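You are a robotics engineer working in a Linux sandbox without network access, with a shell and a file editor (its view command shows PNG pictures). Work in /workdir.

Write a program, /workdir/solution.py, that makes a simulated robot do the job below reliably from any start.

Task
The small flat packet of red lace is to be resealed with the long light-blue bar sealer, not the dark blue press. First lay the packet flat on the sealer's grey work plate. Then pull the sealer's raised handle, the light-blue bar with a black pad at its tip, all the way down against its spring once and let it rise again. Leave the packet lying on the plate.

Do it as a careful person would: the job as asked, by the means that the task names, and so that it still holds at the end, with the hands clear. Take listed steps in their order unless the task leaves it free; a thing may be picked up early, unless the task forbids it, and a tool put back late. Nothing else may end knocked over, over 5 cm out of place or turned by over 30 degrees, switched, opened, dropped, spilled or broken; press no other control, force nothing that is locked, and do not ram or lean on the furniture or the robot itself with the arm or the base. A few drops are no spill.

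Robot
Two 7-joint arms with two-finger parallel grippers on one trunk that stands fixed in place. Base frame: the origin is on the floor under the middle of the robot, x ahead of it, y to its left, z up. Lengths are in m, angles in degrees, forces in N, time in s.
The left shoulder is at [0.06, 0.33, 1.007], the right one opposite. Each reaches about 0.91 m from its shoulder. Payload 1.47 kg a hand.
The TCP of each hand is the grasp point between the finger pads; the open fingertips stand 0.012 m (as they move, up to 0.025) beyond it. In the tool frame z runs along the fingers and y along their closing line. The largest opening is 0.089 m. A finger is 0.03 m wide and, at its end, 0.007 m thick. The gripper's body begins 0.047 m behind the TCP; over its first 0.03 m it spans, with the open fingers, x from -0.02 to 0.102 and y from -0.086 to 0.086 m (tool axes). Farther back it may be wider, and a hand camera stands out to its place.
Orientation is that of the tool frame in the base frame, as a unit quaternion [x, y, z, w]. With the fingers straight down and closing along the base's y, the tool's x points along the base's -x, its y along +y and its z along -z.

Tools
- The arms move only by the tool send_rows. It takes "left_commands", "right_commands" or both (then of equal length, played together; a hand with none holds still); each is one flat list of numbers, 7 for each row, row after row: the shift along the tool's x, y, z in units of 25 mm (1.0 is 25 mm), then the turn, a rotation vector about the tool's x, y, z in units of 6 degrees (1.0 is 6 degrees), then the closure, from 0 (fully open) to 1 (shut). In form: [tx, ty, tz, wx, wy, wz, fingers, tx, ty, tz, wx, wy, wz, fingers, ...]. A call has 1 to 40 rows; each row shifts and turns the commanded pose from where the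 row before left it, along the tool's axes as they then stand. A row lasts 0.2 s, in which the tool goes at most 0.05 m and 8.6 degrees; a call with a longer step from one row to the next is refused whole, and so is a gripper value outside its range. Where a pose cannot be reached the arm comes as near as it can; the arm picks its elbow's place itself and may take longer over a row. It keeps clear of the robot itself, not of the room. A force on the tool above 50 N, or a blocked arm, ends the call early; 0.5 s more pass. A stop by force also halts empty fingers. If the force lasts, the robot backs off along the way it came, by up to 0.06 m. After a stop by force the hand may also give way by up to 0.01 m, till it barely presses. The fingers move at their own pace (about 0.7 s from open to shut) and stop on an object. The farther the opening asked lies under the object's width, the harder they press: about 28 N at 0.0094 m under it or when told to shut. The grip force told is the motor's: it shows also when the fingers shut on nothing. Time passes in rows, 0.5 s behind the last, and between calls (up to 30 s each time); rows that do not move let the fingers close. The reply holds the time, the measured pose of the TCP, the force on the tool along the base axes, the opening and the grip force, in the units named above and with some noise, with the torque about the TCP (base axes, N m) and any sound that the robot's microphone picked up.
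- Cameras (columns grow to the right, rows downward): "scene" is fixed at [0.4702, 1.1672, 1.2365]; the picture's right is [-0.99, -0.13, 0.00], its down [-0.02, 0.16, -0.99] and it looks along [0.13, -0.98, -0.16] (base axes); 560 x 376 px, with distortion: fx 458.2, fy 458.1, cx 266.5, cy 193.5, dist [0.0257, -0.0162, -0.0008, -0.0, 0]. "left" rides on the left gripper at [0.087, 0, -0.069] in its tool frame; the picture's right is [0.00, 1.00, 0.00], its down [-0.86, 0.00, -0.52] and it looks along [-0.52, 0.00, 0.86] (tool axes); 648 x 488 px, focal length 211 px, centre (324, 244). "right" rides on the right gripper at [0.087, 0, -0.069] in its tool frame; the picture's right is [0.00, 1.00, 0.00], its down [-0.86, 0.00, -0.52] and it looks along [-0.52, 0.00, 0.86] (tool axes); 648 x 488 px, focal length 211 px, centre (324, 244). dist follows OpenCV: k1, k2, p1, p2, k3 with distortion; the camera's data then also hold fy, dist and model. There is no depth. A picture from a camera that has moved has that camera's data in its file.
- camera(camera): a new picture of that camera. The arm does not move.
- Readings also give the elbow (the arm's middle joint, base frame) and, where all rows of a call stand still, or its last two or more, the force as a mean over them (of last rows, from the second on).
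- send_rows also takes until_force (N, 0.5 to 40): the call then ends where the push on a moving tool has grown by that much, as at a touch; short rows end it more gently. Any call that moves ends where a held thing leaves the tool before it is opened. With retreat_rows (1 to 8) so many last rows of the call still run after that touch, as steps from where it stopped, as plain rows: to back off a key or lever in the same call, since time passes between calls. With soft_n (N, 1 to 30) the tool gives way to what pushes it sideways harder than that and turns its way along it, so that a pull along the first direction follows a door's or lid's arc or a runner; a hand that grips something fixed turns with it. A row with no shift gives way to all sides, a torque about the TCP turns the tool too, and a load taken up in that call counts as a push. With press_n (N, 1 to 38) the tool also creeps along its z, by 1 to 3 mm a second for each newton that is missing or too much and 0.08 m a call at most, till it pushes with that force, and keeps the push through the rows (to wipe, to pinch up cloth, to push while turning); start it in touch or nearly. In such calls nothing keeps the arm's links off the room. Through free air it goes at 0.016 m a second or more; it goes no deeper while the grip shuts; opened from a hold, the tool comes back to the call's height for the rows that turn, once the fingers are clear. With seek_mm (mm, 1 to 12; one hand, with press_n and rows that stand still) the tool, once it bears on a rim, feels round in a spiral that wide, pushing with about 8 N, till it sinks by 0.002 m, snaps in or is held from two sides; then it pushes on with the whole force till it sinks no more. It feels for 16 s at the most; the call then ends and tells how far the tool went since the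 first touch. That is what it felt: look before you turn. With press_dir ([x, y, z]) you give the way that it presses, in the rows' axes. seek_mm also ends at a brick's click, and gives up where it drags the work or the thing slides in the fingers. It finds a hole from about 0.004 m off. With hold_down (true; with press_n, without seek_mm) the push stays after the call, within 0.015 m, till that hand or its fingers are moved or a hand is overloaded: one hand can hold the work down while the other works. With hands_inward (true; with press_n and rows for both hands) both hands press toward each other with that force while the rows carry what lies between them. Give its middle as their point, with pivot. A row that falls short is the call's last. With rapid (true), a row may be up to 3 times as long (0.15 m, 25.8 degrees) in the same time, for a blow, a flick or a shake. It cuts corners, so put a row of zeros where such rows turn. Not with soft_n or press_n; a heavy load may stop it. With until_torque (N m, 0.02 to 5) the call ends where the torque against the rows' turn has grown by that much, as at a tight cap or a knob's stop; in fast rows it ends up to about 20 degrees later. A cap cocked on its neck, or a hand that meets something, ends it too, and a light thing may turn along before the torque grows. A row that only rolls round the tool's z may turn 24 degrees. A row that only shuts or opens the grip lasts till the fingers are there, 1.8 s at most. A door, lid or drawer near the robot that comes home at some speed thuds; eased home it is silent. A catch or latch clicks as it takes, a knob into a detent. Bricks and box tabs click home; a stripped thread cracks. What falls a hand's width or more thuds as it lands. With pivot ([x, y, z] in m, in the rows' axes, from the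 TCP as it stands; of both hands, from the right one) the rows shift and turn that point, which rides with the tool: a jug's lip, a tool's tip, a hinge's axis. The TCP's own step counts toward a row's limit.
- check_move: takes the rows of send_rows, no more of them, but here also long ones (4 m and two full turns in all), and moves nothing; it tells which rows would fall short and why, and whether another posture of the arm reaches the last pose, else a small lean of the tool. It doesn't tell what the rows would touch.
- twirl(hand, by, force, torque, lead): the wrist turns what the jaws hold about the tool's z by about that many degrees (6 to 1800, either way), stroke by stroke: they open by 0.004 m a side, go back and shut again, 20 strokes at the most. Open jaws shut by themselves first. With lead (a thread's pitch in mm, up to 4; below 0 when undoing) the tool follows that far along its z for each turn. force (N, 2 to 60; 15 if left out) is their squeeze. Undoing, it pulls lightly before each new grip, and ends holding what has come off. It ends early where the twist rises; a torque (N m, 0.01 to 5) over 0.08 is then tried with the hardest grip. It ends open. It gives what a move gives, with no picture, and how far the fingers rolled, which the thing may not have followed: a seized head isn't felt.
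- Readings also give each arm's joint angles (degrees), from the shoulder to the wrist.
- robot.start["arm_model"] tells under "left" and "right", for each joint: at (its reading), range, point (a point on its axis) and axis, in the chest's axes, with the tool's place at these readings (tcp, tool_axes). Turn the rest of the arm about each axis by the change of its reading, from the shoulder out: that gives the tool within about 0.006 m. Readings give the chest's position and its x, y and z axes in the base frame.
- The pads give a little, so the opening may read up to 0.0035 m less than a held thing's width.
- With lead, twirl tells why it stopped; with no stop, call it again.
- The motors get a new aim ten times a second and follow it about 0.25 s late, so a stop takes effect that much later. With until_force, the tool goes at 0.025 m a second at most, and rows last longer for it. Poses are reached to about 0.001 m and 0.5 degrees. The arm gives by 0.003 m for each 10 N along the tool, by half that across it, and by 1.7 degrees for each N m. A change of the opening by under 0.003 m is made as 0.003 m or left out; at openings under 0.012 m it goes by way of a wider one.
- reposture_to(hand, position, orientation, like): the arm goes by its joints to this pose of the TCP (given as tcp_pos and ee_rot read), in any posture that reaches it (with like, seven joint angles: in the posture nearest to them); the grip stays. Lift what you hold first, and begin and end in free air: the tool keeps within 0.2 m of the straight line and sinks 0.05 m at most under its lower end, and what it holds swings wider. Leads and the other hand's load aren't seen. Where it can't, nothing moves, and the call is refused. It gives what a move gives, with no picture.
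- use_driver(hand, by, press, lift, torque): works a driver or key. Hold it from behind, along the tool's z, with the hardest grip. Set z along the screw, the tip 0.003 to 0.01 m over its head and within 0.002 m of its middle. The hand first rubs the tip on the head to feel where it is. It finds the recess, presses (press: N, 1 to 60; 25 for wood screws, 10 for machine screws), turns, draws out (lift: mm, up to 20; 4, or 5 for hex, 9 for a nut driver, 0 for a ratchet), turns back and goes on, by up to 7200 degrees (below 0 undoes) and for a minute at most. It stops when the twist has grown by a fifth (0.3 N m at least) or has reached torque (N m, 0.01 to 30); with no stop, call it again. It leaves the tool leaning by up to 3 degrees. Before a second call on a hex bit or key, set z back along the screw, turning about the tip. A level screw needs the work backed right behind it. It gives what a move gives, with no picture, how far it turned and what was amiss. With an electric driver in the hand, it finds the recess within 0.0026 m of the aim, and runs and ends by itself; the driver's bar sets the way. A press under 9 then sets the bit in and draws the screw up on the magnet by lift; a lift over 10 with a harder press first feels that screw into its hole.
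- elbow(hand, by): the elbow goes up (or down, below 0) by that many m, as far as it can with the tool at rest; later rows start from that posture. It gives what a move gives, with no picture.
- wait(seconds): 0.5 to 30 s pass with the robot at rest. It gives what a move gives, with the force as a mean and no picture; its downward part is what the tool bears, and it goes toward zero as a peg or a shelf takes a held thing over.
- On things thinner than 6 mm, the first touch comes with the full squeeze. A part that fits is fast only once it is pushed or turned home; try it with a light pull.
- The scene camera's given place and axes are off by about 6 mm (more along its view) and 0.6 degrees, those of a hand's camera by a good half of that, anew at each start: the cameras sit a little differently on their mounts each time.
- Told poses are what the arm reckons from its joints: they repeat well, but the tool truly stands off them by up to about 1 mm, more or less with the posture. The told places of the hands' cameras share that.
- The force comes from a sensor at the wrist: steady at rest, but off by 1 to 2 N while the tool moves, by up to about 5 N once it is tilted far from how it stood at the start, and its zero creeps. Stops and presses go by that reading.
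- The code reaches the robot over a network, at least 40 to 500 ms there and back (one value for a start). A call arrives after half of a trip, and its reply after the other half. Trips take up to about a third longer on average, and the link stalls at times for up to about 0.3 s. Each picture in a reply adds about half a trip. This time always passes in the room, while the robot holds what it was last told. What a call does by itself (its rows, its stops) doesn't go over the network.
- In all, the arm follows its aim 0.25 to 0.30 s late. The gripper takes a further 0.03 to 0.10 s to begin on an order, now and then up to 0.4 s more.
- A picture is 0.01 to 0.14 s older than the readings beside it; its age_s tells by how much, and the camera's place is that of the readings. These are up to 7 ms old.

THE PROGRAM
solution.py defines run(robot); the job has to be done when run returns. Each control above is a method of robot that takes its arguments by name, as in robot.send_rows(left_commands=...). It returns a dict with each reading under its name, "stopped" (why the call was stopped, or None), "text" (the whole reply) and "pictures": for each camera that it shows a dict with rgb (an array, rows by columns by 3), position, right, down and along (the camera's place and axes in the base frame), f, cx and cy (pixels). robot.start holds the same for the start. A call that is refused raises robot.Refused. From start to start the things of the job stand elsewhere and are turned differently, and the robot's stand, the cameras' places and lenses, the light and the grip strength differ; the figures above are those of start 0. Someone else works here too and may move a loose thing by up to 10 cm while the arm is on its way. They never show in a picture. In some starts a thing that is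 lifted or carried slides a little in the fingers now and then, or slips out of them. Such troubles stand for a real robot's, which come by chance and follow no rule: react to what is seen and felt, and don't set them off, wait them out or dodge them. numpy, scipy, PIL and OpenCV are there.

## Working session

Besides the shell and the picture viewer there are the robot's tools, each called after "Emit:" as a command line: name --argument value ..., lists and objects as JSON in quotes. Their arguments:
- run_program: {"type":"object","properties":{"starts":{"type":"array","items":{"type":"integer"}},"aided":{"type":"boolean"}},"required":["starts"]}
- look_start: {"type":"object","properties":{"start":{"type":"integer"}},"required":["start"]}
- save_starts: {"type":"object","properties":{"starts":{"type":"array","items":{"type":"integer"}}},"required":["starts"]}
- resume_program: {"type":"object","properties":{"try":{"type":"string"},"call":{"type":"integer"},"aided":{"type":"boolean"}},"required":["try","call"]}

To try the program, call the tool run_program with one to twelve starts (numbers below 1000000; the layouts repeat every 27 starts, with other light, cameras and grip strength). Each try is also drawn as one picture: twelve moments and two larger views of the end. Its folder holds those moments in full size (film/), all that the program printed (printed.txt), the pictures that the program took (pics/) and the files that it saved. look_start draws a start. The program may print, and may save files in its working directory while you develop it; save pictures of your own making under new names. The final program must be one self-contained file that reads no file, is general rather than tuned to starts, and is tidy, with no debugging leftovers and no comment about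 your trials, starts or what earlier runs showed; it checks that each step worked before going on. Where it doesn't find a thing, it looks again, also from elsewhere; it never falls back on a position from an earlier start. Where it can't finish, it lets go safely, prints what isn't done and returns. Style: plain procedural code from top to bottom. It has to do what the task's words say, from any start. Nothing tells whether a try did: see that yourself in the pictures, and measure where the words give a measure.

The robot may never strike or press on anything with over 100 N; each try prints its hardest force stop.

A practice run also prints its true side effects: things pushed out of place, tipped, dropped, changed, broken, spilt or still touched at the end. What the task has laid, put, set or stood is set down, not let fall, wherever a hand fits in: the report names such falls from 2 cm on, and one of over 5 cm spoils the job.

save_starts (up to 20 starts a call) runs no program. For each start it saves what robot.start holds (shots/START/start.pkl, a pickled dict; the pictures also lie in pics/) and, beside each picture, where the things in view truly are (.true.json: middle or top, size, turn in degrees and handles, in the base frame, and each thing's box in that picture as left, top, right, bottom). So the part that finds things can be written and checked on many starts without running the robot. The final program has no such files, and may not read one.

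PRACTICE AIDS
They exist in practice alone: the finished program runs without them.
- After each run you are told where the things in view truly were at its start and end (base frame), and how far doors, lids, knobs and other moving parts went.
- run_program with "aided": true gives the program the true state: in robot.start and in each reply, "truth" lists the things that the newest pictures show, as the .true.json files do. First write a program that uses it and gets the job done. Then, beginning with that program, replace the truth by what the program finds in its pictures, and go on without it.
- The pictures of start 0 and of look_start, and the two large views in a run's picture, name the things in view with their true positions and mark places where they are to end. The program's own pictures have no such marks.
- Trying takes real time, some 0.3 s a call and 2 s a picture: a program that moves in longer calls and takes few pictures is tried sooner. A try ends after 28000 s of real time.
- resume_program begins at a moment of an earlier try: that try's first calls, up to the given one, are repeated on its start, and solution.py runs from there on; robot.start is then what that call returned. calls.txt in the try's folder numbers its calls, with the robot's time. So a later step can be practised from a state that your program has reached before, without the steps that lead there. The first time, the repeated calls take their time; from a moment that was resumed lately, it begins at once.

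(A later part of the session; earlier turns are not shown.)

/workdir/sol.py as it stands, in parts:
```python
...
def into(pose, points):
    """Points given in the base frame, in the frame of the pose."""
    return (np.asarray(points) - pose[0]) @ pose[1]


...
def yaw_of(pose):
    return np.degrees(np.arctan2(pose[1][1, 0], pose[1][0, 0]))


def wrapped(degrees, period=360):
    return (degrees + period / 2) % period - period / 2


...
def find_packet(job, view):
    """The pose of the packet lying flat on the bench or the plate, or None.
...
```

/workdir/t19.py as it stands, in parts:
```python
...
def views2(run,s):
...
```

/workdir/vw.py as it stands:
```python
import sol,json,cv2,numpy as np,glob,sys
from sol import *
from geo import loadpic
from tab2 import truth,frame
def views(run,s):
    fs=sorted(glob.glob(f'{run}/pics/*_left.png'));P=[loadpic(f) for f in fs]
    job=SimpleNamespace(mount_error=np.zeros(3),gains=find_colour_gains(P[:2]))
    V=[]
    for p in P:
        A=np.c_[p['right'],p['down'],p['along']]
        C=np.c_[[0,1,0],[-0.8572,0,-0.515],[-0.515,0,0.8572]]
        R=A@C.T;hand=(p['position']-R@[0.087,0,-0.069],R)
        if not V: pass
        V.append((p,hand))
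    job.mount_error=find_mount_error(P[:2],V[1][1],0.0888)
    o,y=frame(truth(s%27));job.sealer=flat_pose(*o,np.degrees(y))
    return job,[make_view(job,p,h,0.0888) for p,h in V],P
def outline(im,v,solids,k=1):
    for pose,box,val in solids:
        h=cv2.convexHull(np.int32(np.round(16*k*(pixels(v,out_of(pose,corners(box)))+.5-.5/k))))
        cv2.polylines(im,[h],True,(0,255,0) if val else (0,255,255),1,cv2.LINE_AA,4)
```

Emit:
run_program --starts '[2017,2018,2019,2020,2021,2022,2023,2024,2025]'

```text
start 2017: the program ran to its end; ended at 84 s after 55 calls; force stops 0; side effects: none; picture: runs/030_start2017/film.png
truly, at the start (base frame, m): lace pack middle [0.371, 0.307, 0.865], turned -19.0 degrees; sealer jaw top [0.59, 0.497, 0.92], turned -91.0 degrees; impulse sealer bar middle [0.655, 0.514, 0.99], turned to -0.0 degrees (shut 0.0, open 18.0); hot foil press lever middle [0.618, 0.081, 1.234], turned to -0.0 degrees (shut 0.0, open 62.0); hot foil press ram middle [0.591, 0.081, 1.0], slid to -0.0 (shut -0.002, open 0.058); leather tag middle [0.405, 0.045, 0.862], turned -81.0 degrees; leather tag middle [0.407, 0.135, 0.862], turned -86.0 degrees; taped kraft box middle [0.373, 0.446, 0.875], turned -87.0 degrees; hot foil press power switch middle [0.629, -0.026, 0.937], slid to 0.0 (shut 0.0, open 0.016); taped kraft box middle [0.376, 0.571, 0.875], turned -83.0 degrees
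truly, at the end (base frame, m): lace pack middle [0.559, 0.497, 0.924], turned -91.0 degrees; sealer jaw top [0.59, 0.497, 0.92], turned -91.0 degrees; impulse sealer bar middle [0.655, 0.514, 0.99], turned to -0.0 degrees (shut 0.0, open 18.0); taped kraft box middle [0.373, 0.446, 0.875], turned -87.0 degrees; impulse sealer timer dial middle [0.601, 0.346, 0.9], turned to 0.0 degrees (shut 0.0, open 120.0); taped kraft box middle [0.376, 0.571, 0.875], turned -83.0 degrees; impulse sealer middle [0.594, 0.481, 0.912], turned -91.0 degrees; embossing folder middle [0.441, -0.276, 0.909], turned to -0.0 degrees (shut 0.0, open 80.0); rubber stamp middle [0.379, 0.706, 0.899], turned -101.0 degrees; embossing roller sliding bed middle [0.448, -0.276, 0.897], slid to 0.0 (shut 0.0, open 0.285); embossing roller crank middle [0.585, -0.438, 1.003], turned to 0.0 degrees (shut 0.0, open 360.0); embossing roller roller middle [0.588, -0.279, 0.936], turned to 0.0 degrees (shut 0.0, open 360.0); hot foil press ram middle [0.591, 0.081, 1.0], slid to -0.0 (shut -0.002, open 0.058); leather tag middle [0.407, 0.135, 0.862], turned -86.0 degrees; hot foil press lever middle [0.618, 0.081, 1.234], turned to -0.0 degrees (shut 0.0, open 62.0); impulse sealer cord middle [0.809, 0.45, 0.882]
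truly, parts that move: impulse sealer bar turns from 0 (shut) to 18 (open) degrees: -0 at the start, -0 to 18 on the way, -0 at the end; hot foil press lever turns from 0 (shut) to 62 (open) degrees: -0 at the start, -0 to -0 on the way, -0 at the end; hot foil press ram slides from -2 (shut) to 58 (open) mm: -0 at the start, -0 to -0 on the way, -0 at the end; hot foil press power switch slides from 0 (shut) to 16 (open) mm: 0 at the start, 0 to 0 on the way, 0 at the end; embossing folder turns from 0 (shut) to 80 (open) degrees: -0 at the start, -0 to -0 on the way, -0 at the end; embossing roller sliding bed slides from 0 (shut) to 285 (open) mm: 0 at the start, 0 to 0 on the way, 0 at the end; embossing roller crank turns from 0 (shut) to 360 (open) degrees: 0 at the start, 0 to 0 on the way, 0 at the end; embossing roller roller turns from 0 (shut) to 360 (open) degrees: 0 at the start, 0 to 0 on the way, 0 at the end
Done: the packet lies on the plate; the handle went down once and is up again.

start 2018: the program ran to its end; ended at 112 s after 67 calls; force stops 0; side effects: none; picture: runs/030_start2018/film.png
truly, at the start (base frame, m): lace pack middle [0.545, 0.351, 0.865], turned 50.0 degrees; sealer jaw top [0.518, 0.606, 0.92], turned -87.0 degrees; impulse sealer bar middle [0.582, 0.628, 0.99], turned to -0.0 degrees (shut 0.0, open 18.0); hot foil press lever middle [0.577, 0.194, 1.234], turned to -0.0 degrees (shut 0.0, open 62.0); hot foil press ram middle [0.55, 0.192, 1.0], slid to -0.0 (shut -0.002, open 0.058); leather tag middle [0.367, 0.143, 0.862], turned -77.0 degrees; leather tag middle [0.362, 0.233, 0.862], turned -82.0 degrees; hot foil press power switch middle [0.595, 0.088, 0.937], slid to 0.0 (shut 0.0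, open 0.016); embossing folder middle [0.427, -0.174, 0.909], turned to -0.0 degrees (shut 0.0, open 80.0); embossing roller sliding bed middle [0.433, -0.174, 0.897], slid to 0.0 (shut 0.0, open 0.285); embossing roller roller middle [0.573, -0.167, 0.936], turned to 0.0 degrees (shut 0.0, open 360.0)
truly, at the end (base frame, m): lace pack middle [0.493, 0.605, 0.925], turned 92.0 degrees; sealer jaw top [0.518, 0.606, 0.92], turned -87.0 degrees; impulse sealer bar middle [0.582, 0.628, 0.99], turned to -0.0 degrees (shut 0.0, open 18.0); taped kraft box middle [0.307, 0.54, 0.875], turned -83.0 degrees; impulse sealer timer dial middle [0.541, 0.457, 0.9], turned to 0.0 degrees (shut 0.0, open 120.0); taped kraft box middle [0.3, 0.665, 0.875], turned -79.0 degrees; impulse sealer middle [0.524, 0.592, 0.912], turned -87.0 degrees; rubber stamp middle [0.293, 0.8, 0.899], turned -97.0 degrees; embossing roller crank middle [0.581, -0.326, 1.003], turned to 0.0 degrees (shut 0.0, open 360.0); embossing folder middle [0.427, -0.174, 0.909], turned to -0.0 degrees (shut 0.0, open 80.0); embossing roller sliding bed middle [0.433, -0.174, 0.897], slid to 0.0 (shut 0.0, open 0.285); hot foil press ram middle [0.55, 0.192, 1.0], slid to -0.0 (shut -0.002, open 0.058); leather tag middle [0.362, 0.233, 0.862], turned -82.0 degrees; embossing roller roller middle [0.573, -0.167, 0.936], turned to 0.0 degrees (shut 0.0, open 360.0); hot foil press lever middle [0.577, 0.194, 1.234], turned to -0.0 degrees (shut 0.0, open 62.0); impulse sealer cord middle [0.74, 0.576, 0.882]
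truly, parts that move: impulse sealer bar turns from 0 (shut) to 18 (open) degrees: -0 at the start, -0 to 18 on the way, -0 at the end; hot foil press lever turns from 0 (shut) to 62 (open) degrees: -0 at the start, -0 to -0 on the way, -0 at the end; hot foil press ram slides from -2 (shut) to 58 (open) mm: -0 at the start, -0 to -0 on the way, -0 at the end; hot foil press power switch slides from 0 (shut) to 16 (open) mm: 0 at the start, 0 to 0 on the way, 0 at the end; embossing folder turns from 0 (shut) to 80 (open) degrees: -0 at the start, -0 to -0 on the way, -0 at the end; embossing roller sliding bed slides from 0 (shut) to 285 (open) mm: 0 at the start, 0 to 0 on the way, 0 at the end; embossing roller roller turns from 0 (shut) to 360 (open) degrees: 0 at the start, 0 to 0 on the way, 0 at the end; embossing roller crank turns from 0 (shut) to 360 (open) degrees: 0 at the start, 0 to 0 on the way, 0 at the end
Done: the packet lies on the plate; the handle went down once and is up again.

start 2019: the program ran to its end; ended at 151 s after 79 calls; force stops 0; side effects: none; picture: runs/030_start2019/film.png
truly, at the start (base frame, m): lace pack middle [0.67, 0.272, 0.865], turned -66.0 degrees; sealer jaw top [0.473, 0.516, 0.92], turned -88.0 degrees; impulse sealer bar middle [0.537, 0.537, 0.99], turned to -0.0 degrees (shut 0.0, open 18.0); hot foil press lever middle [0.526, 0.103, 1.234], turned to -0.0 degrees (shut 0.0, open 62.0); hot foil press ram middle [0.499, 0.102, 1.0], slid to -0.0 (shut -0.002, open 0.058); leather tag middle [0.316, 0.055, 0.862], turned -78.0 degrees; hot foil press power switch middle [0.543, -0.003, 0.937], slid to 0.0 (shut 0.0, open 0.016); leather tag middle [0.312, 0.145, 0.862], turned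 -83.0 degrees; embossing folder middle [0.371, -0.263, 0.909], turned to -0.0 degrees (shut 0.0, open 80.0); embossing roller sliding bed middle [0.378, -0.263, 0.897], slid to 0.0 (shut 0.0, open 0.285); embossing roller roller middle [0.518, -0.258, 0.936], turned to 0.0 degrees (shut 0.0, open 360.0); taped kraft box middle [0.26, 0.453, 0.875], turned -84.0 degrees
truly, at the end (base frame, m): lace pack middle [0.446, 0.519, 0.925], turned -89.0 degrees; sealer jaw top [0.473, 0.516, 0.92], turned -88.0 degrees; impulse sealer bar middle [0.537, 0.537, 0.99], turned to -0.0 degrees (shut 0.0, open 18.0); taped kraft box middle [0.26, 0.453, 0.875], turned -84.0 degrees; impulse sealer timer dial middle [0.494, 0.367, 0.9], turned to 0.0 degrees (shut 0.0, open 120.0); taped kraft box middle [0.256, 0.578, 0.875], turned -80.0 degrees; impulse sealer middle [0.479, 0.502, 0.912], turned -88.0 degrees; embossing folder middle [0.371, -0.263, 0.909], turned to -0.0 degrees (shut 0.0, open 80.0); embossing roller crank middle [0.524, -0.417, 1.003], turned to 0.0 degrees (shut 0.0, open 360.0); embossing roller sliding bed middle [0.378, -0.263, 0.897], slid to 0.0 (shut 0.0, open 0.285); rubber stamp middle [0.25, 0.713, 0.899], turned -98.0 degrees; embossing roller roller middle [0.518, -0.258, 0.936], turned to 0.0 degrees (shut 0.0, open 360.0); hot foil press ram middle [0.499, 0.102, 1.0], slid to -0.0 (shut -0.002, open 0.058); leather tag middle [0.312, 0.145, 0.862], turned -83.0 degrees; hot foil press lever middle [0.526, 0.103, 1.234], turned to -0.0 degrees (shut 0.0, open 62.0); impulse sealer cord middle [0.695, 0.483, 0.882]
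truly, parts that move: impulse sealer bar turns from 0 (shut) to 18 (open) degrees: -0 at the start, -0 to 18 on the way, -0 at the end; hot foil press lever turns from 0 (shut) to 62 (open) degrees: -0 at the start, -0 to -0 on the way, -0 at the end; hot foil press ram slides from -2 (shut) to 58 (open) mm: -0 at the start, -0 to -0 on the way, -0 at the end; hot foil press power switch slides from 0 (shut) to 16 (open) mm: 0 at the start, 0 to 0 on the way, 0 at the end; embossing folder turns from 0 (shut) to 80 (open) degrees: -0 at the start, -0 to -0 on the way, -0 at the end; embossing roller sliding bed slides from 0 (shut) to 285 (open) mm: 0 at the start, 0 to 0 on the way, 0 at the end; embossing roller roller turns from 0 (shut) to 360 (open) degrees: 0 at the start, 0 to 0 on the way, 0 at the end; embossing roller crank turns from 0 (shut) to 360 (open) degrees: 0 at the start, 0 to 0 on the way, 0 at the end
Done: the packet lies on the plate; the handle went down once and is up again.

start 2020: the program ran to its end; ended at 75 s after 49 calls; force stops 0; side effects: none; picture: runs/030_start2020/film.png
truly, at the start (base frame, m): lace pack middle [0.297, 0.236, 0.865], turned 97.0 degrees; sealer jaw top [0.468, 0.51, 0.92], turned -87.0 degrees; impulse sealer bar middle [0.532, 0.532, 0.99], turned to -0.0 degrees (shut 0.0, open 18.0); hot foil press lever middle [0.528, 0.097, 1.234], turned to -0.0 degrees (shut 0.0, open 62.0); hot foil press ram middle [0.5, 0.096, 1.0], slid to -0.0 (shut -0.002, open 0.058); leather tag middle [0.318, 0.046, 0.862], turned -77.0 degrees; hot foil press power switch middle [0.546, -0.009, 0.937], slid to 0.0 (shut 0.0, open 0.016); leather tag middle [0.313, 0.136, 0.862], turned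 -82.0 degrees; embossing folder middle [0.378, -0.271, 0.909], turned to -0.0 degrees (shut 0.0, open 80.0); embossing roller sliding bed middle [0.385, -0.271, 0.897], slid to 0.0 (shut 0.0, open 0.285); embossing roller roller middle [0.525, -0.263, 0.936], turned to 0.0 degrees (shut 0.0, open 360.0)
truly, at the end (base frame, m): lace pack middle [0.439, 0.511, 0.924], turned 93.0 degrees; sealer jaw top [0.468, 0.51, 0.92], turned -87.0 degrees; impulse sealer bar middle [0.532, 0.532, 0.99], turned to -0.0 degrees (shut 0.0, open 18.0); taped kraft box middle [0.257, 0.443, 0.875], turned -83.0 degrees; impulse sealer timer dial middle [0.491, 0.361, 0.9], turned to 0.0 degrees (shut 0.0, open 120.0); taped kraft box middle [0.25, 0.568, 0.875], turned -79.0 degrees; impulse sealer middle [0.474, 0.495, 0.912], turned -87.0 degrees; embossing folder middle [0.378, -0.271, 0.909], turned to -0.0 degrees (shut 0.0, open 80.0); embossing roller sliding bed middle [0.385, -0.271, 0.897], slid to 0.0 (shut 0.0, open 0.285); embossing roller crank middle [0.533, -0.423, 1.003], turned to 0.0 degrees (shut 0.0, open 360.0); rubber stamp middle [0.243, 0.703, 0.899], turned -97.0 degrees; embossing roller roller middle [0.525, -0.263, 0.936], turned to 0.0 degrees (shut 0.0, open 360.0); leather tag middle [0.313, 0.136, 0.862], turned -82.0 degrees; hot foil press ram middle [0.5, 0.096, 1.0], slid to -0.0 (shut -0.002, open 0.058); hot foil press lever middle [0.528, 0.097, 1.234], turned to -0.0 degrees (shut 0.0, open 62.0); impulse sealer cord middle [0.69, 0.48, 0.882]
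truly, parts that move: impulse sealer bar turns from 0 (shut) to 18 (open) degrees: -0 at the start, -0 to 18 on the way, -0 at the end; hot foil press lever turns from 0 (shut) to 62 (open) degrees: -0 at the start, -0 to -0 on the way, -0 at the end; hot foil press ram slides from -2 (shut) to 58 (open) mm: -0 at the start, -0 to -0 on the way, -0 at the end; hot foil press power switch slides from 0 (shut) to 16 (open) mm: 0 at the start, 0 to 0 on the way, 0 at the end; embossing folder turns from 0 (shut) to 80 (open) degrees: -0 at the start, -0 to -0 on the way, -0 at the end; embossing roller sliding bed slides from 0 (shut) to 285 (open) mm: 0 at the start, 0 to 0 on the way, 0 at the end; embossing roller roller turns from 0 (shut) to 360 (open) degrees: 0 at the start, 0 to 0 on the way, 0 at the end; embossing roller crank turns from 0 (shut) to 360 (open) degrees: 0 at the start, 0 to 0 on the way, 0 at the end
Done: the packet lies on the plate; the handle went down once and is up again.

start 2021: the program ran to its end; ended at 87 s after 49 calls; force stops 0; side effects: none; picture: runs/030_start2021/film.png
truly, at the start (base frame, m): lace pack middle [0.397, 0.206, 0.865], turned 10.0 degrees; sealer jaw top [0.599, 0.457, 0.92], turned -94.0 degrees; impulse sealer bar middle [0.666, 0.471, 0.99], turned to -0.0 degrees (shut 0.0, open 18.0); hot foil press lever middle [0.609, 0.041, 1.234], turned to -0.0 degrees (shut 0.0, open 62.0); hot foil press ram middle [0.582, 0.042, 1.0], slid to -0.0 (shut -0.002, open 0.058); leather tag middle [0.395, 0.015, 0.862], turned -84.0 degrees; leather tag middle [0.401, 0.105, 0.862], turned -89.0 degrees; taped kraft box middle [0.39, 0.541, 0.875], turned -86.0 degrees; taped kraft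 box middle [0.381, 0.417, 0.875], turned -90.0 degrees; hot foil press power switch middle [0.615, -0.067, 0.937], slid to 0.0 (shut 0.0, open 0.016); rubber stamp middle [0.399, 0.676, 0.899], turned -104.0 degrees; impulse sealer middle [0.603, 0.442, 0.912], turned -94.0 degrees
truly, at the end (base frame, m): lace pack middle [0.572, 0.458, 0.924], turned 85.0 degrees; sealer jaw top [0.599, 0.457, 0.92], turned -94.0 degrees; impulse sealer bar middle [0.666, 0.471, 0.99], turned to -0.0 degrees (shut 0.0, open 18.0); taped kraft box middle [0.381, 0.417, 0.875], turned -90.0 degrees; impulse sealer timer dial middle [0.604, 0.306, 0.9], turned to 0.0 degrees (shut 0.0, open 120.0); taped kraft box middle [0.39, 0.541, 0.875], turned -86.0 degrees; impulse sealer middle [0.603, 0.442, 0.912], turned -94.0 degrees; embossing folder middle [0.416, -0.307, 0.909], turned to -0.0 degrees (shut 0.0, open 80.0); embossing roller sliding bed middle [0.423, -0.308, 0.897], slid to 0.0 (shut 0.0, open 0.285); rubber stamp middle [0.399, 0.676, 0.899], turned -104.0 degrees; embossing roller crank middle [0.552, -0.476, 1.003], turned to 0.0 degrees (shut 0.0, open 360.0); embossing roller roller middle [0.563, -0.317, 0.936], turned to 0.0 degrees (shut 0.0, open 360.0); leather tag middle [0.401, 0.105, 0.862], turned -89.0 degrees; hot foil press ram middle [0.582, 0.042, 1.0], slid to -0.0 (shut -0.002, open 0.058); hot foil press lever middle [0.609, 0.041, 1.234], turned to -0.0 degrees (shut 0.0, open 62.0); impulse sealer cord middle [0.816, 0.401, 0.882]
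truly, parts that move: impulse sealer bar turns from 0 (shut) to 18 (open) degrees: -0 at the start, -0 to 18 on the way, -0 at the end; hot foil press lever turns from 0 (shut) to 62 (open) degrees: -0 at the start, -0 to -0 on the way, -0 at the end; hot foil press ram slides from -2 (shut) to 58 (open) mm: -0 at the start, -0 to -0 on the way, -0 at the end; hot foil press power switch slides from 0 (shut) to 16 (open) mm: 0 at the start, 0 to 0 on the way, 0 at the end; embossing folder turns from 0 (shut) to 80 (open) degrees: -0 at the start, -0 to -0 on the way, -0 at the end; embossing roller sliding bed slides from 0 (shut) to 285 (open) mm: 0 at the start, 0 to 0 on the way, 0 at the end; embossing roller crank turns from 0 (shut) to 360 (open) degrees: 0 at the start, 0 to 0 on the way, 0 at the end; embossing roller roller turns from 0 (shut) to 360 (open) degrees: 0 at the start, 0 to 0 on the way, 0 at the end
Done: the packet lies on the plate; the handle went down once and is up again.

start 2022: the program ran to its end; ended at 77 s after 49 calls; force stops 0; side effects: none; picture: runs/030_start2022/film.png
truly, at the start (base frame, m): lace pack middle [0.342, 0.321, 0.865], turned -101.0 degrees; sealer jaw top [0.532, 0.528, 0.92], turned -88.0 degrees; impulse sealer bar middle [0.597, 0.549, 0.99], turned to -0.0 degrees (shut 0.0, open 18.0); hot foil press lever middle [0.581, 0.115, 1.234], turned to -0.0 degrees (shut 0.0, open 62.0); hot foil press ram middle [0.554, 0.114, 1.0], slid to -0.0 (shut -0.002, open 0.058); leather tag middle [0.37, 0.069, 0.862], turned -78.0 degrees; leather tag middle [0.367, 0.159, 0.862], turned -83.0 degrees; taped kraft box middle [0.319, 0.467, 0.875], turned -84.0 degrees; taped kraft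 box middle [0.315, 0.592, 0.875], turned -80.0 degrees; hot foil press power switch middle [0.597, 0.008, 0.937], slid to 0.0 (shut 0.0, open 0.016); impulse sealer middle [0.537, 0.514, 0.912], turned -88.0 degrees; impulse sealer timer dial middle [0.551, 0.379, 0.9], turned to 0.0 degrees (shut 0.0, open 120.0); embossing folder middle [0.422, -0.25, 0.909], turned to -0.0 degrees (shut 0.0, open 80.0); rubber stamp middle [0.311, 0.727, 0.899], turned -98.0 degrees; embossing roller sliding bed middle [0.429, -0.25, 0.897], slid to 0.0 (shut 0.0, open 0.285)
truly, at the end (base frame, m): lace pack middle [0.503, 0.528, 0.924], turned -90.0 degrees; sealer jaw top [0.532, 0.528, 0.92], turned -88.0 degrees; impulse sealer bar middle [0.597, 0.549, 0.99], turned to -0.0 degrees (shut 0.0, open 18.0); taped kraft box middle [0.319, 0.467, 0.875], turned -84.0 degrees; impulse sealer timer dial middle [0.551, 0.379, 0.9], turned to 0.0 degrees (shut 0.0, open 120.0); taped kraft box middle [0.315, 0.592, 0.875], turned -80.0 degrees; impulse sealer middle [0.537, 0.514, 0.912], turned -88.0 degrees; embossing folder middle [0.422, -0.25, 0.909], turned to -0.0 degrees (shut 0.0, open 80.0); embossing roller sliding bed middle [0.429, -0.25, 0.897], slid to 0.0 (shut 0.0, open 0.285); rubber stamp middle [0.311, 0.727, 0.899], turned -98.0 degrees; embossing roller crank middle [0.574, -0.405, 1.003], turned to 0.0 degrees (shut 0.0, open 360.0); embossing roller roller middle [0.569, -0.246, 0.936], turned to 0.0 degrees (shut 0.0, open 360.0); leather tag middle [0.367, 0.159, 0.862], turned -83.0 degrees; hot foil press ram middle [0.554, 0.114, 1.0], slid to -0.0 (shut -0.002, open 0.058); hot foil press lever middle [0.581, 0.115, 1.234], turned to -0.0 degrees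 (shut 0.0, open 62.0); impulse sealer cord middle [0.753, 0.493, 0.882]
truly, parts that move: impulse sealer bar turns from 0 (shut) to 18 (open) degrees: -0 at the start, -0 to 18 on the way, -0 at the end; hot foil press lever turns from 0 (shut) to 62 (open) degrees: -0 at the start, -0 to -0 on the way, -0 at the end; hot foil press ram slides from -2 (shut) to 58 (open) mm: -0 at the start, -0 to -0 on the way, -0 at the end; hot foil press power switch slides from 0 (shut) to 16 (open) mm: 0 at the start, 0 to 0 on the way, 0 at the end; impulse sealer timer dial turns from 0 (shut) to 120 (open) degrees: 0 at the start, 0 to 0 on the way, 0 at the end; embossing folder turns from 0 (shut) to 80 (open) degrees: -0 at the start, -0 to -0 on the way, -0 at the end; embossing roller sliding bed slides from 0 (shut) to 285 (open) mm: 0 at the start, 0 to 0 on the way, 0 at the end; embossing roller crank turns from 0 (shut) to 360 (open) degrees: 0 at the start, 0 to 0 on the way, 0 at the end
Done: the packet lies on the plate; the handle went down once and is up again.

start 2023: the program ran to its end; ended at 170 s after 87 calls; force stops 0; side effects: none; picture: runs/030_start2023/film.png
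truly, at the start (base frame, m): lace pack middle [0.356, 0.244, 0.865], turned 143.0 degrees; sealer jaw top [0.49, 0.51, 0.92], turned -87.0 degrees; impulse sealer bar middle [0.554, 0.531, 0.99], turned to -0.0 degrees (shut 0.0, open 18.0); hot foil press lever middle [0.547, 0.097, 1.234], turned to -0.0 degrees (shut 0.0, open 62.0); hot foil press ram middle [0.52, 0.096, 1.0], slid to -0.0 (shut -0.002, open 0.058); leather tag middle [0.337, 0.047, 0.862], turned -77.0 degrees; taped kraft box middle [0.278, 0.445, 0.875], turned -83.0 degrees; hot foil press power switch middle [0.564, -0.009, 0.937], slid to 0.0 (shut 0.0, open 0.016); leather tag middle [0.332, 0.137, 0.862], turned -82.0 degrees; impulse sealer timer dial middle [0.512, 0.361, 0.9], turned to 0.0 degrees (shut 0.0, open 120.0); taped kraft box middle [0.272, 0.57, 0.875], turned -79.0 degrees; impulse sealer middle [0.496, 0.495, 0.912], turned -87.0 degrees; ribbon reel middle [0.704, 0.458, 1.431], turned -88.0 degrees; ribbon reel middle [0.698, 0.547, 1.431], turned -88.0 degrees; ribbon reel middle [0.719, 0.359, 1.431], turned -88.0 degrees; embossing folder middle [0.395, -0.271, 0.909], turned to -0.0 degrees (shut 0.0, open 80.0)
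truly, at the end (base frame, m): lace pack middle [0.463, 0.51, 0.924], turned 92.0 degrees; sealer jaw top [0.49, 0.51, 0.92], turned -87.0 degrees; impulse sealer bar middle [0.554, 0.531, 0.99], turned to -0.0 degrees (shut 0.0, open 18.0); taped kraft box middle [0.278, 0.445, 0.875], turned -83.0 degrees; impulse sealer timer dial middle [0.512, 0.361, 0.9], turned to 0.0 degrees (shut 0.0, open 120.0); taped kraft box middle [0.272, 0.57, 0.875], turned -79.0 degrees; impulse sealer middle [0.496, 0.495, 0.912], turned -87.0 degrees; embossing folder middle [0.395, -0.271, 0.909], turned to -0.0 degrees (shut 0.0, open 80.0); embossing roller sliding bed middle [0.401, -0.27, 0.897], slid to 0.0 (shut 0.0, open 0.285); rubber stamp middle [0.266, 0.704, 0.899], turned -97.0 degrees; embossing roller crank middle [0.549, -0.423, 1.003], turned to 0.0 degrees (shut 0.0, open 360.0); embossing roller roller middle [0.541, -0.264, 0.936], turned to 0.0 degrees (shut 0.0, open 360.0); hot foil press ram middle [0.52, 0.096, 1.0], slid to -0.0 (shut -0.002, open 0.058); leather tag middle [0.332, 0.137, 0.862], turned -82.0 degrees; hot foil press lever middle [0.547, 0.097, 1.234], turned to -0.0 degrees (shut 0.0, open 62.0); impulse sealer cord middle [0.712, 0.478, 0.882]
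truly, parts that move: impulse sealer bar turns from 0 (shut) to 18 (open) degrees: -0 at the start, -0 to 18 on the way, -0 at the end; hot foil press lever turns from 0 (shut) to 62 (open) degrees: -0 at the start, -0 to -0 on the way, -0 at the end; hot foil press ram slides from -2 (shut) to 58 (open) mm: -0 at the start, -0 to -0 on the way, -0 at the end; hot foil press power switch slides from 0 (shut) to 16 (open) mm: 0 at the start, 0 to 0 on the way, 0 at the end; impulse sealer timer dial turns from 0 (shut) to 120 (open) degrees: 0 at the start, 0 to 0 on the way, 0 at the end; embossing folder turns from 0 (shut) to 80 (open) degrees: -0 at the start, -0 to -0 on the way, -0 at the end; embossing roller sliding bed slides from 0 (shut) to 285 (open) mm: 0 at the start, 0 to 0 on the way, 0 at the end; embossing roller crank turns from 0 (shut) to 360 (open) degrees: 0 at the start, 0 to 0 on the way, 0 at the end
The packet slipped out; looking again.
The fingers met something on their way down; looking again.
Done: the packet lies on the plate; the handle went down once and is up again.

start 2024: the program ran to its end; ended at 93 s after 48 calls; force stops 0; side effects: none; picture: runs/030_start2024/film.png
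truly, at the start (base frame, m): lace pack middle [0.301, 0.344, 0.865], turned 129.0 degrees; sealer jaw top [0.51, 0.525, 0.92], turned -90.0 degrees; impulse sealer bar middle [0.576, 0.543, 0.99], turned to -0.0 degrees (shut 0.0, open 18.0); hot foil press lever middle [0.547, 0.11, 1.234], turned to -0.0 degrees (shut 0.0, open 62.0); hot foil press ram middle [0.52, 0.11, 1.0], slid to -0.0 (shut -0.002, open 0.058); leather tag middle [0.335, 0.07, 0.862], turned -80.0 degrees; leather tag middle [0.335, 0.16, 0.862], turned -85.0 degrees; hot foil press power switch middle [0.56, 0.003, 0.937], slid to 0.0 (shut 0.0, open 0.016); embossing folder middle [0.378, -0.25, 0.909], turned to -0.0 degrees (shut 0.0, open 80.0); embossing roller sliding bed middle [0.385, -0.25, 0.897], slid to 0.0 (shut 0.0, open 0.285); embossing roller roller middle [0.525, -0.25, 0.936], turned to 0.0 degrees (shut 0.0, open 360.0)
truly, at the end (base frame, m): lace pack middle [0.485, 0.527, 0.925], turned 89.0 degrees; sealer jaw top [0.51, 0.525, 0.92], turned -90.0 degrees; impulse sealer bar middle [0.576, 0.543, 0.99], turned to -0.0 degrees (shut 0.0, open 18.0); taped kraft box middle [0.295, 0.47, 0.875], turned -86.0 degrees; impulse sealer timer dial middle [0.525, 0.375, 0.9], turned to 0.0 degrees (shut 0.0, open 120.0); taped kraft box middle [0.296, 0.595, 0.875], turned -82.0 degrees; impulse sealer middle [0.515, 0.51, 0.912], turned -90.0 degrees; embossing folder middle [0.378, -0.25, 0.909], turned to -0.0 degrees (shut 0.0, open 80.0); embossing roller crank middle [0.524, -0.41, 1.003], turned to 0.0 degrees (shut 0.0, open 360.0); embossing roller sliding bed middle [0.385, -0.25, 0.897], slid to 0.0 (shut 0.0, open 0.285); rubber stamp middle [0.296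, 0.73, 0.899], turned -100.0 degrees; embossing roller roller middle [0.525, -0.25, 0.936], turned to 0.0 degrees (shut 0.0, open 360.0); hot foil press ram middle [0.52, 0.11, 1.0], slid to -0.0 (shut -0.002, open 0.058); leather tag middle [0.335, 0.16, 0.862], turned -85.0 degrees; hot foil press lever middle [0.547, 0.11, 1.234], turned to -0.0 degrees (shut 0.0, open 62.0); impulse sealer cord middle [0.731, 0.483, 0.882]
truly, parts that move: impulse sealer bar turns from 0 (shut) to 18 (open) degrees: -0 at the start, -0 to 18 on the way, -0 at the end; hot foil press lever turns from 0 (shut) to 62 (open) degrees: -0 at the start, -0 to -0 on the way, -0 at the end; hot foil press ram slides from -2 (shut) to 58 (open) mm: -0 at the start, -0 to -0 on the way, -0 at the end; hot foil press power switch slides from 0 (shut) to 16 (open) mm: 0 at the start, 0 to 0 on the way, 0 at the end; embossing folder turns from 0 (shut) to 80 (open) degrees: -0 at the start, -0 to -0 on the way, -0 at the end; embossing roller sliding bed slides from 0 (shut) to 285 (open) mm: 0 at the start, 0 to 0 on the way, 0 at the end; embossing roller roller turns from 0 (shut) to 360 (open) degrees: 0 at the start, 0 to 0 on the way, 0 at the end; embossing roller crank turns from 0 (shut) to 360 (open) degrees: 0 at the start, 0 to 0 on the way, 0 at the end
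Done: the packet lies on the plate; the handle went down once and is up again.

start 2025: the program ran to its end; ended at 80 s after 53 calls; force stops 0; side effects: none; picture: runs/030_start2025/film.png
truly, at the start (base frame, m): lace pack middle [0.453, 0.266, 0.865], turned -92.0 degrees; sealer jaw top [0.712, 0.477, 0.92], turned -95.0 degrees; impulse sealer bar middle [0.779, 0.49, 0.99], turned to -0.0 degrees (shut 0.0, open 18.0); leather tag middle [0.497, 0.039, 0.862], turned -85.0 degrees; leather tag middle [0.506, 0.129, 0.862], turned -90.0 degrees; hot foil press lever middle [0.713, 0.06, 1.234], turned to -0.0 degrees (shut 0.0, open 62.0); hot foil press ram middle [0.685, 0.063, 1.0], slid to -0.0 (shut -0.002, open 0.058)
truly, at the end (base frame, m): lace pack middle [0.683, 0.482, 0.924], turned -95.0 degrees; sealer jaw top [0.712, 0.477, 0.92], turned -95.0 degrees; impulse sealer bar middle [0.779, 0.49, 0.99], turned to -0.0 degrees (shut 0.0, open 18.0); taped kraft box middle [0.493, 0.441, 0.875], turned -91.0 degrees; impulse sealer timer dial middle [0.714, 0.326, 0.9], turned to 0.0 degrees (shut 0.0, open 120.0); taped kraft box middle [0.505, 0.566, 0.875], turned -87.0 degrees; impulse sealer middle [0.716, 0.461, 0.912], turned -95.0 degrees; rubber stamp middle [0.517, 0.7, 0.899], turned -105.0 degrees; embossing folder middle [0.512, -0.283, 0.909], turned to -0.0 degrees (shut 0.0, open 80.0); embossing roller sliding bed middle [0.519, -0.284, 0.897], slid to 0.0 (shut 0.0, open 0.285); hot foil press ram middle [0.685, 0.063, 1.0], slid to -0.0 (shut -0.002, open 0.058); leather tag middle [0.506, 0.129, 0.862], turned -90.0 degrees; hot foil press lever middle [0.713, 0.06, 1.234], turned to -0.0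 degrees (shut 0.0, open 62.0); impulse sealer cord middle [0.928, 0.416, 0.882]; parcel scale tare button middle [0.766, 0.743, 0.879], slid to -0.0 (shut 0.0, open 0.002); embossing roller crank middle [0.644, -0.455, 1.003], turned to 0.0 degrees (shut 0.0, open 360.0)
truly, parts that move: impulse sealer bar turns from 0 (shut) to 18 (open) degrees: -0 at the start, -0 to 18 on the way, -0 at the end; hot foil press lever turns from 0 (shut) to 62 (open) degrees: -0 at the start, -0 to -0 on the way, -0 at the end; hot foil press ram slides from -2 (shut) to 58 (open) mm: -0 at the start, -0 to -0 on the way, -0 at the end; embossing folder turns from 0 (shut) to 80 (open) degrees: -0 at the start, -0 to -0 on the way, -0 at the end; embossing roller sliding bed slides from 0 (shut) to 285 (open) mm: 0 at the start, 0 to 0 on the way, 0 at the end; embossing roller crank turns from 0 (shut) to 360 (open) degrees: 0 at the start, 0 to 0 on the way, 0 at the end; impulse sealer timer dial turns from 0 (shut) to 120 (open) degrees: 0 at the start, 0 to 0 on the way, 0 at the end; hot foil press power switch slides from 0 (shut) to 16 (open) mm: 0 at the start, 0 to 0 on the way, 0 at the end
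Done: the packet lies on the plate; the handle went down once and is up again.
```

```bash
cd /workdir && cat > t23.py <<'EOF'
from t19 import *
for run in sys.argv[1:]:
    s=int(run.split('start')[1])
    if 'again.\nDone' not in open(run+'/printed.txt').read(): continue
    job,V,P=views2(run,s%27);job.let_go_at=None
    out=[]
    for v in V[3:]:
        p=find_packet(job,v)
        out.append('-' if p is None else '%s/%.0f'%(np.round(into(job.sealer,p[0])*1000).astype(int).tolist(),wrapped(yaw_of(p)-yaw_of(job.sealer),180)))
    print(s,' '.join(out).replace(', ',','))
EOF
python3 t23.py runs/029_* runs/030_*
```

```text
2009 [-30,-220,860]/3 [-31,-220,860]/3 [-107,-245,860]/4 [-108,-245,860]/2 [-24,4,920]/-1 [-23,6,920]/-1 [-24,4,920]/-1 [-23,4,920]/-1
2014 [-197,-194,860]/-73 [-198,-196,860]/-72 [-251,-255,860]/-73 [-251,-257,860]/-73 [-28,-1,920]/2 [-27,1,920]/-1 [-28,0,920]/1 [-27,0,920]/0
2016 [-210,-196,860]/76 [-210,-195,860]/76 [-192,-204,860]/76 [-192,-204,860]/77 [-29,2,920]/1 [-28,4,920]/-2 [-30,1,920]/1 [-29,1,920]/-1
2023 [-144,-256,860]/53 [-145,-257,860]/51 [-125,-252,860]/51 [-125,-252,860]/51 [-82,-296,860]/49 [-81,-297,860]/51 [-109,-248,860]/51 [-109,-247,860]/51 [-26,0,920]/-2 [-27,6,920]/-2 [-27,0,920]/1 [-27,1,920]/-1
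```

```bash
cd /workdir && cmp sol.py solution.py && echo same && python -c "import ast;ast.parse(open('solution.py').read());print('ok')" && wc -l solution.py && grep -nE "open\(|pickle|truth|imwrite|\.save\(|np\.load" solution.py
```

```text
same
ok
861 solution.py
```

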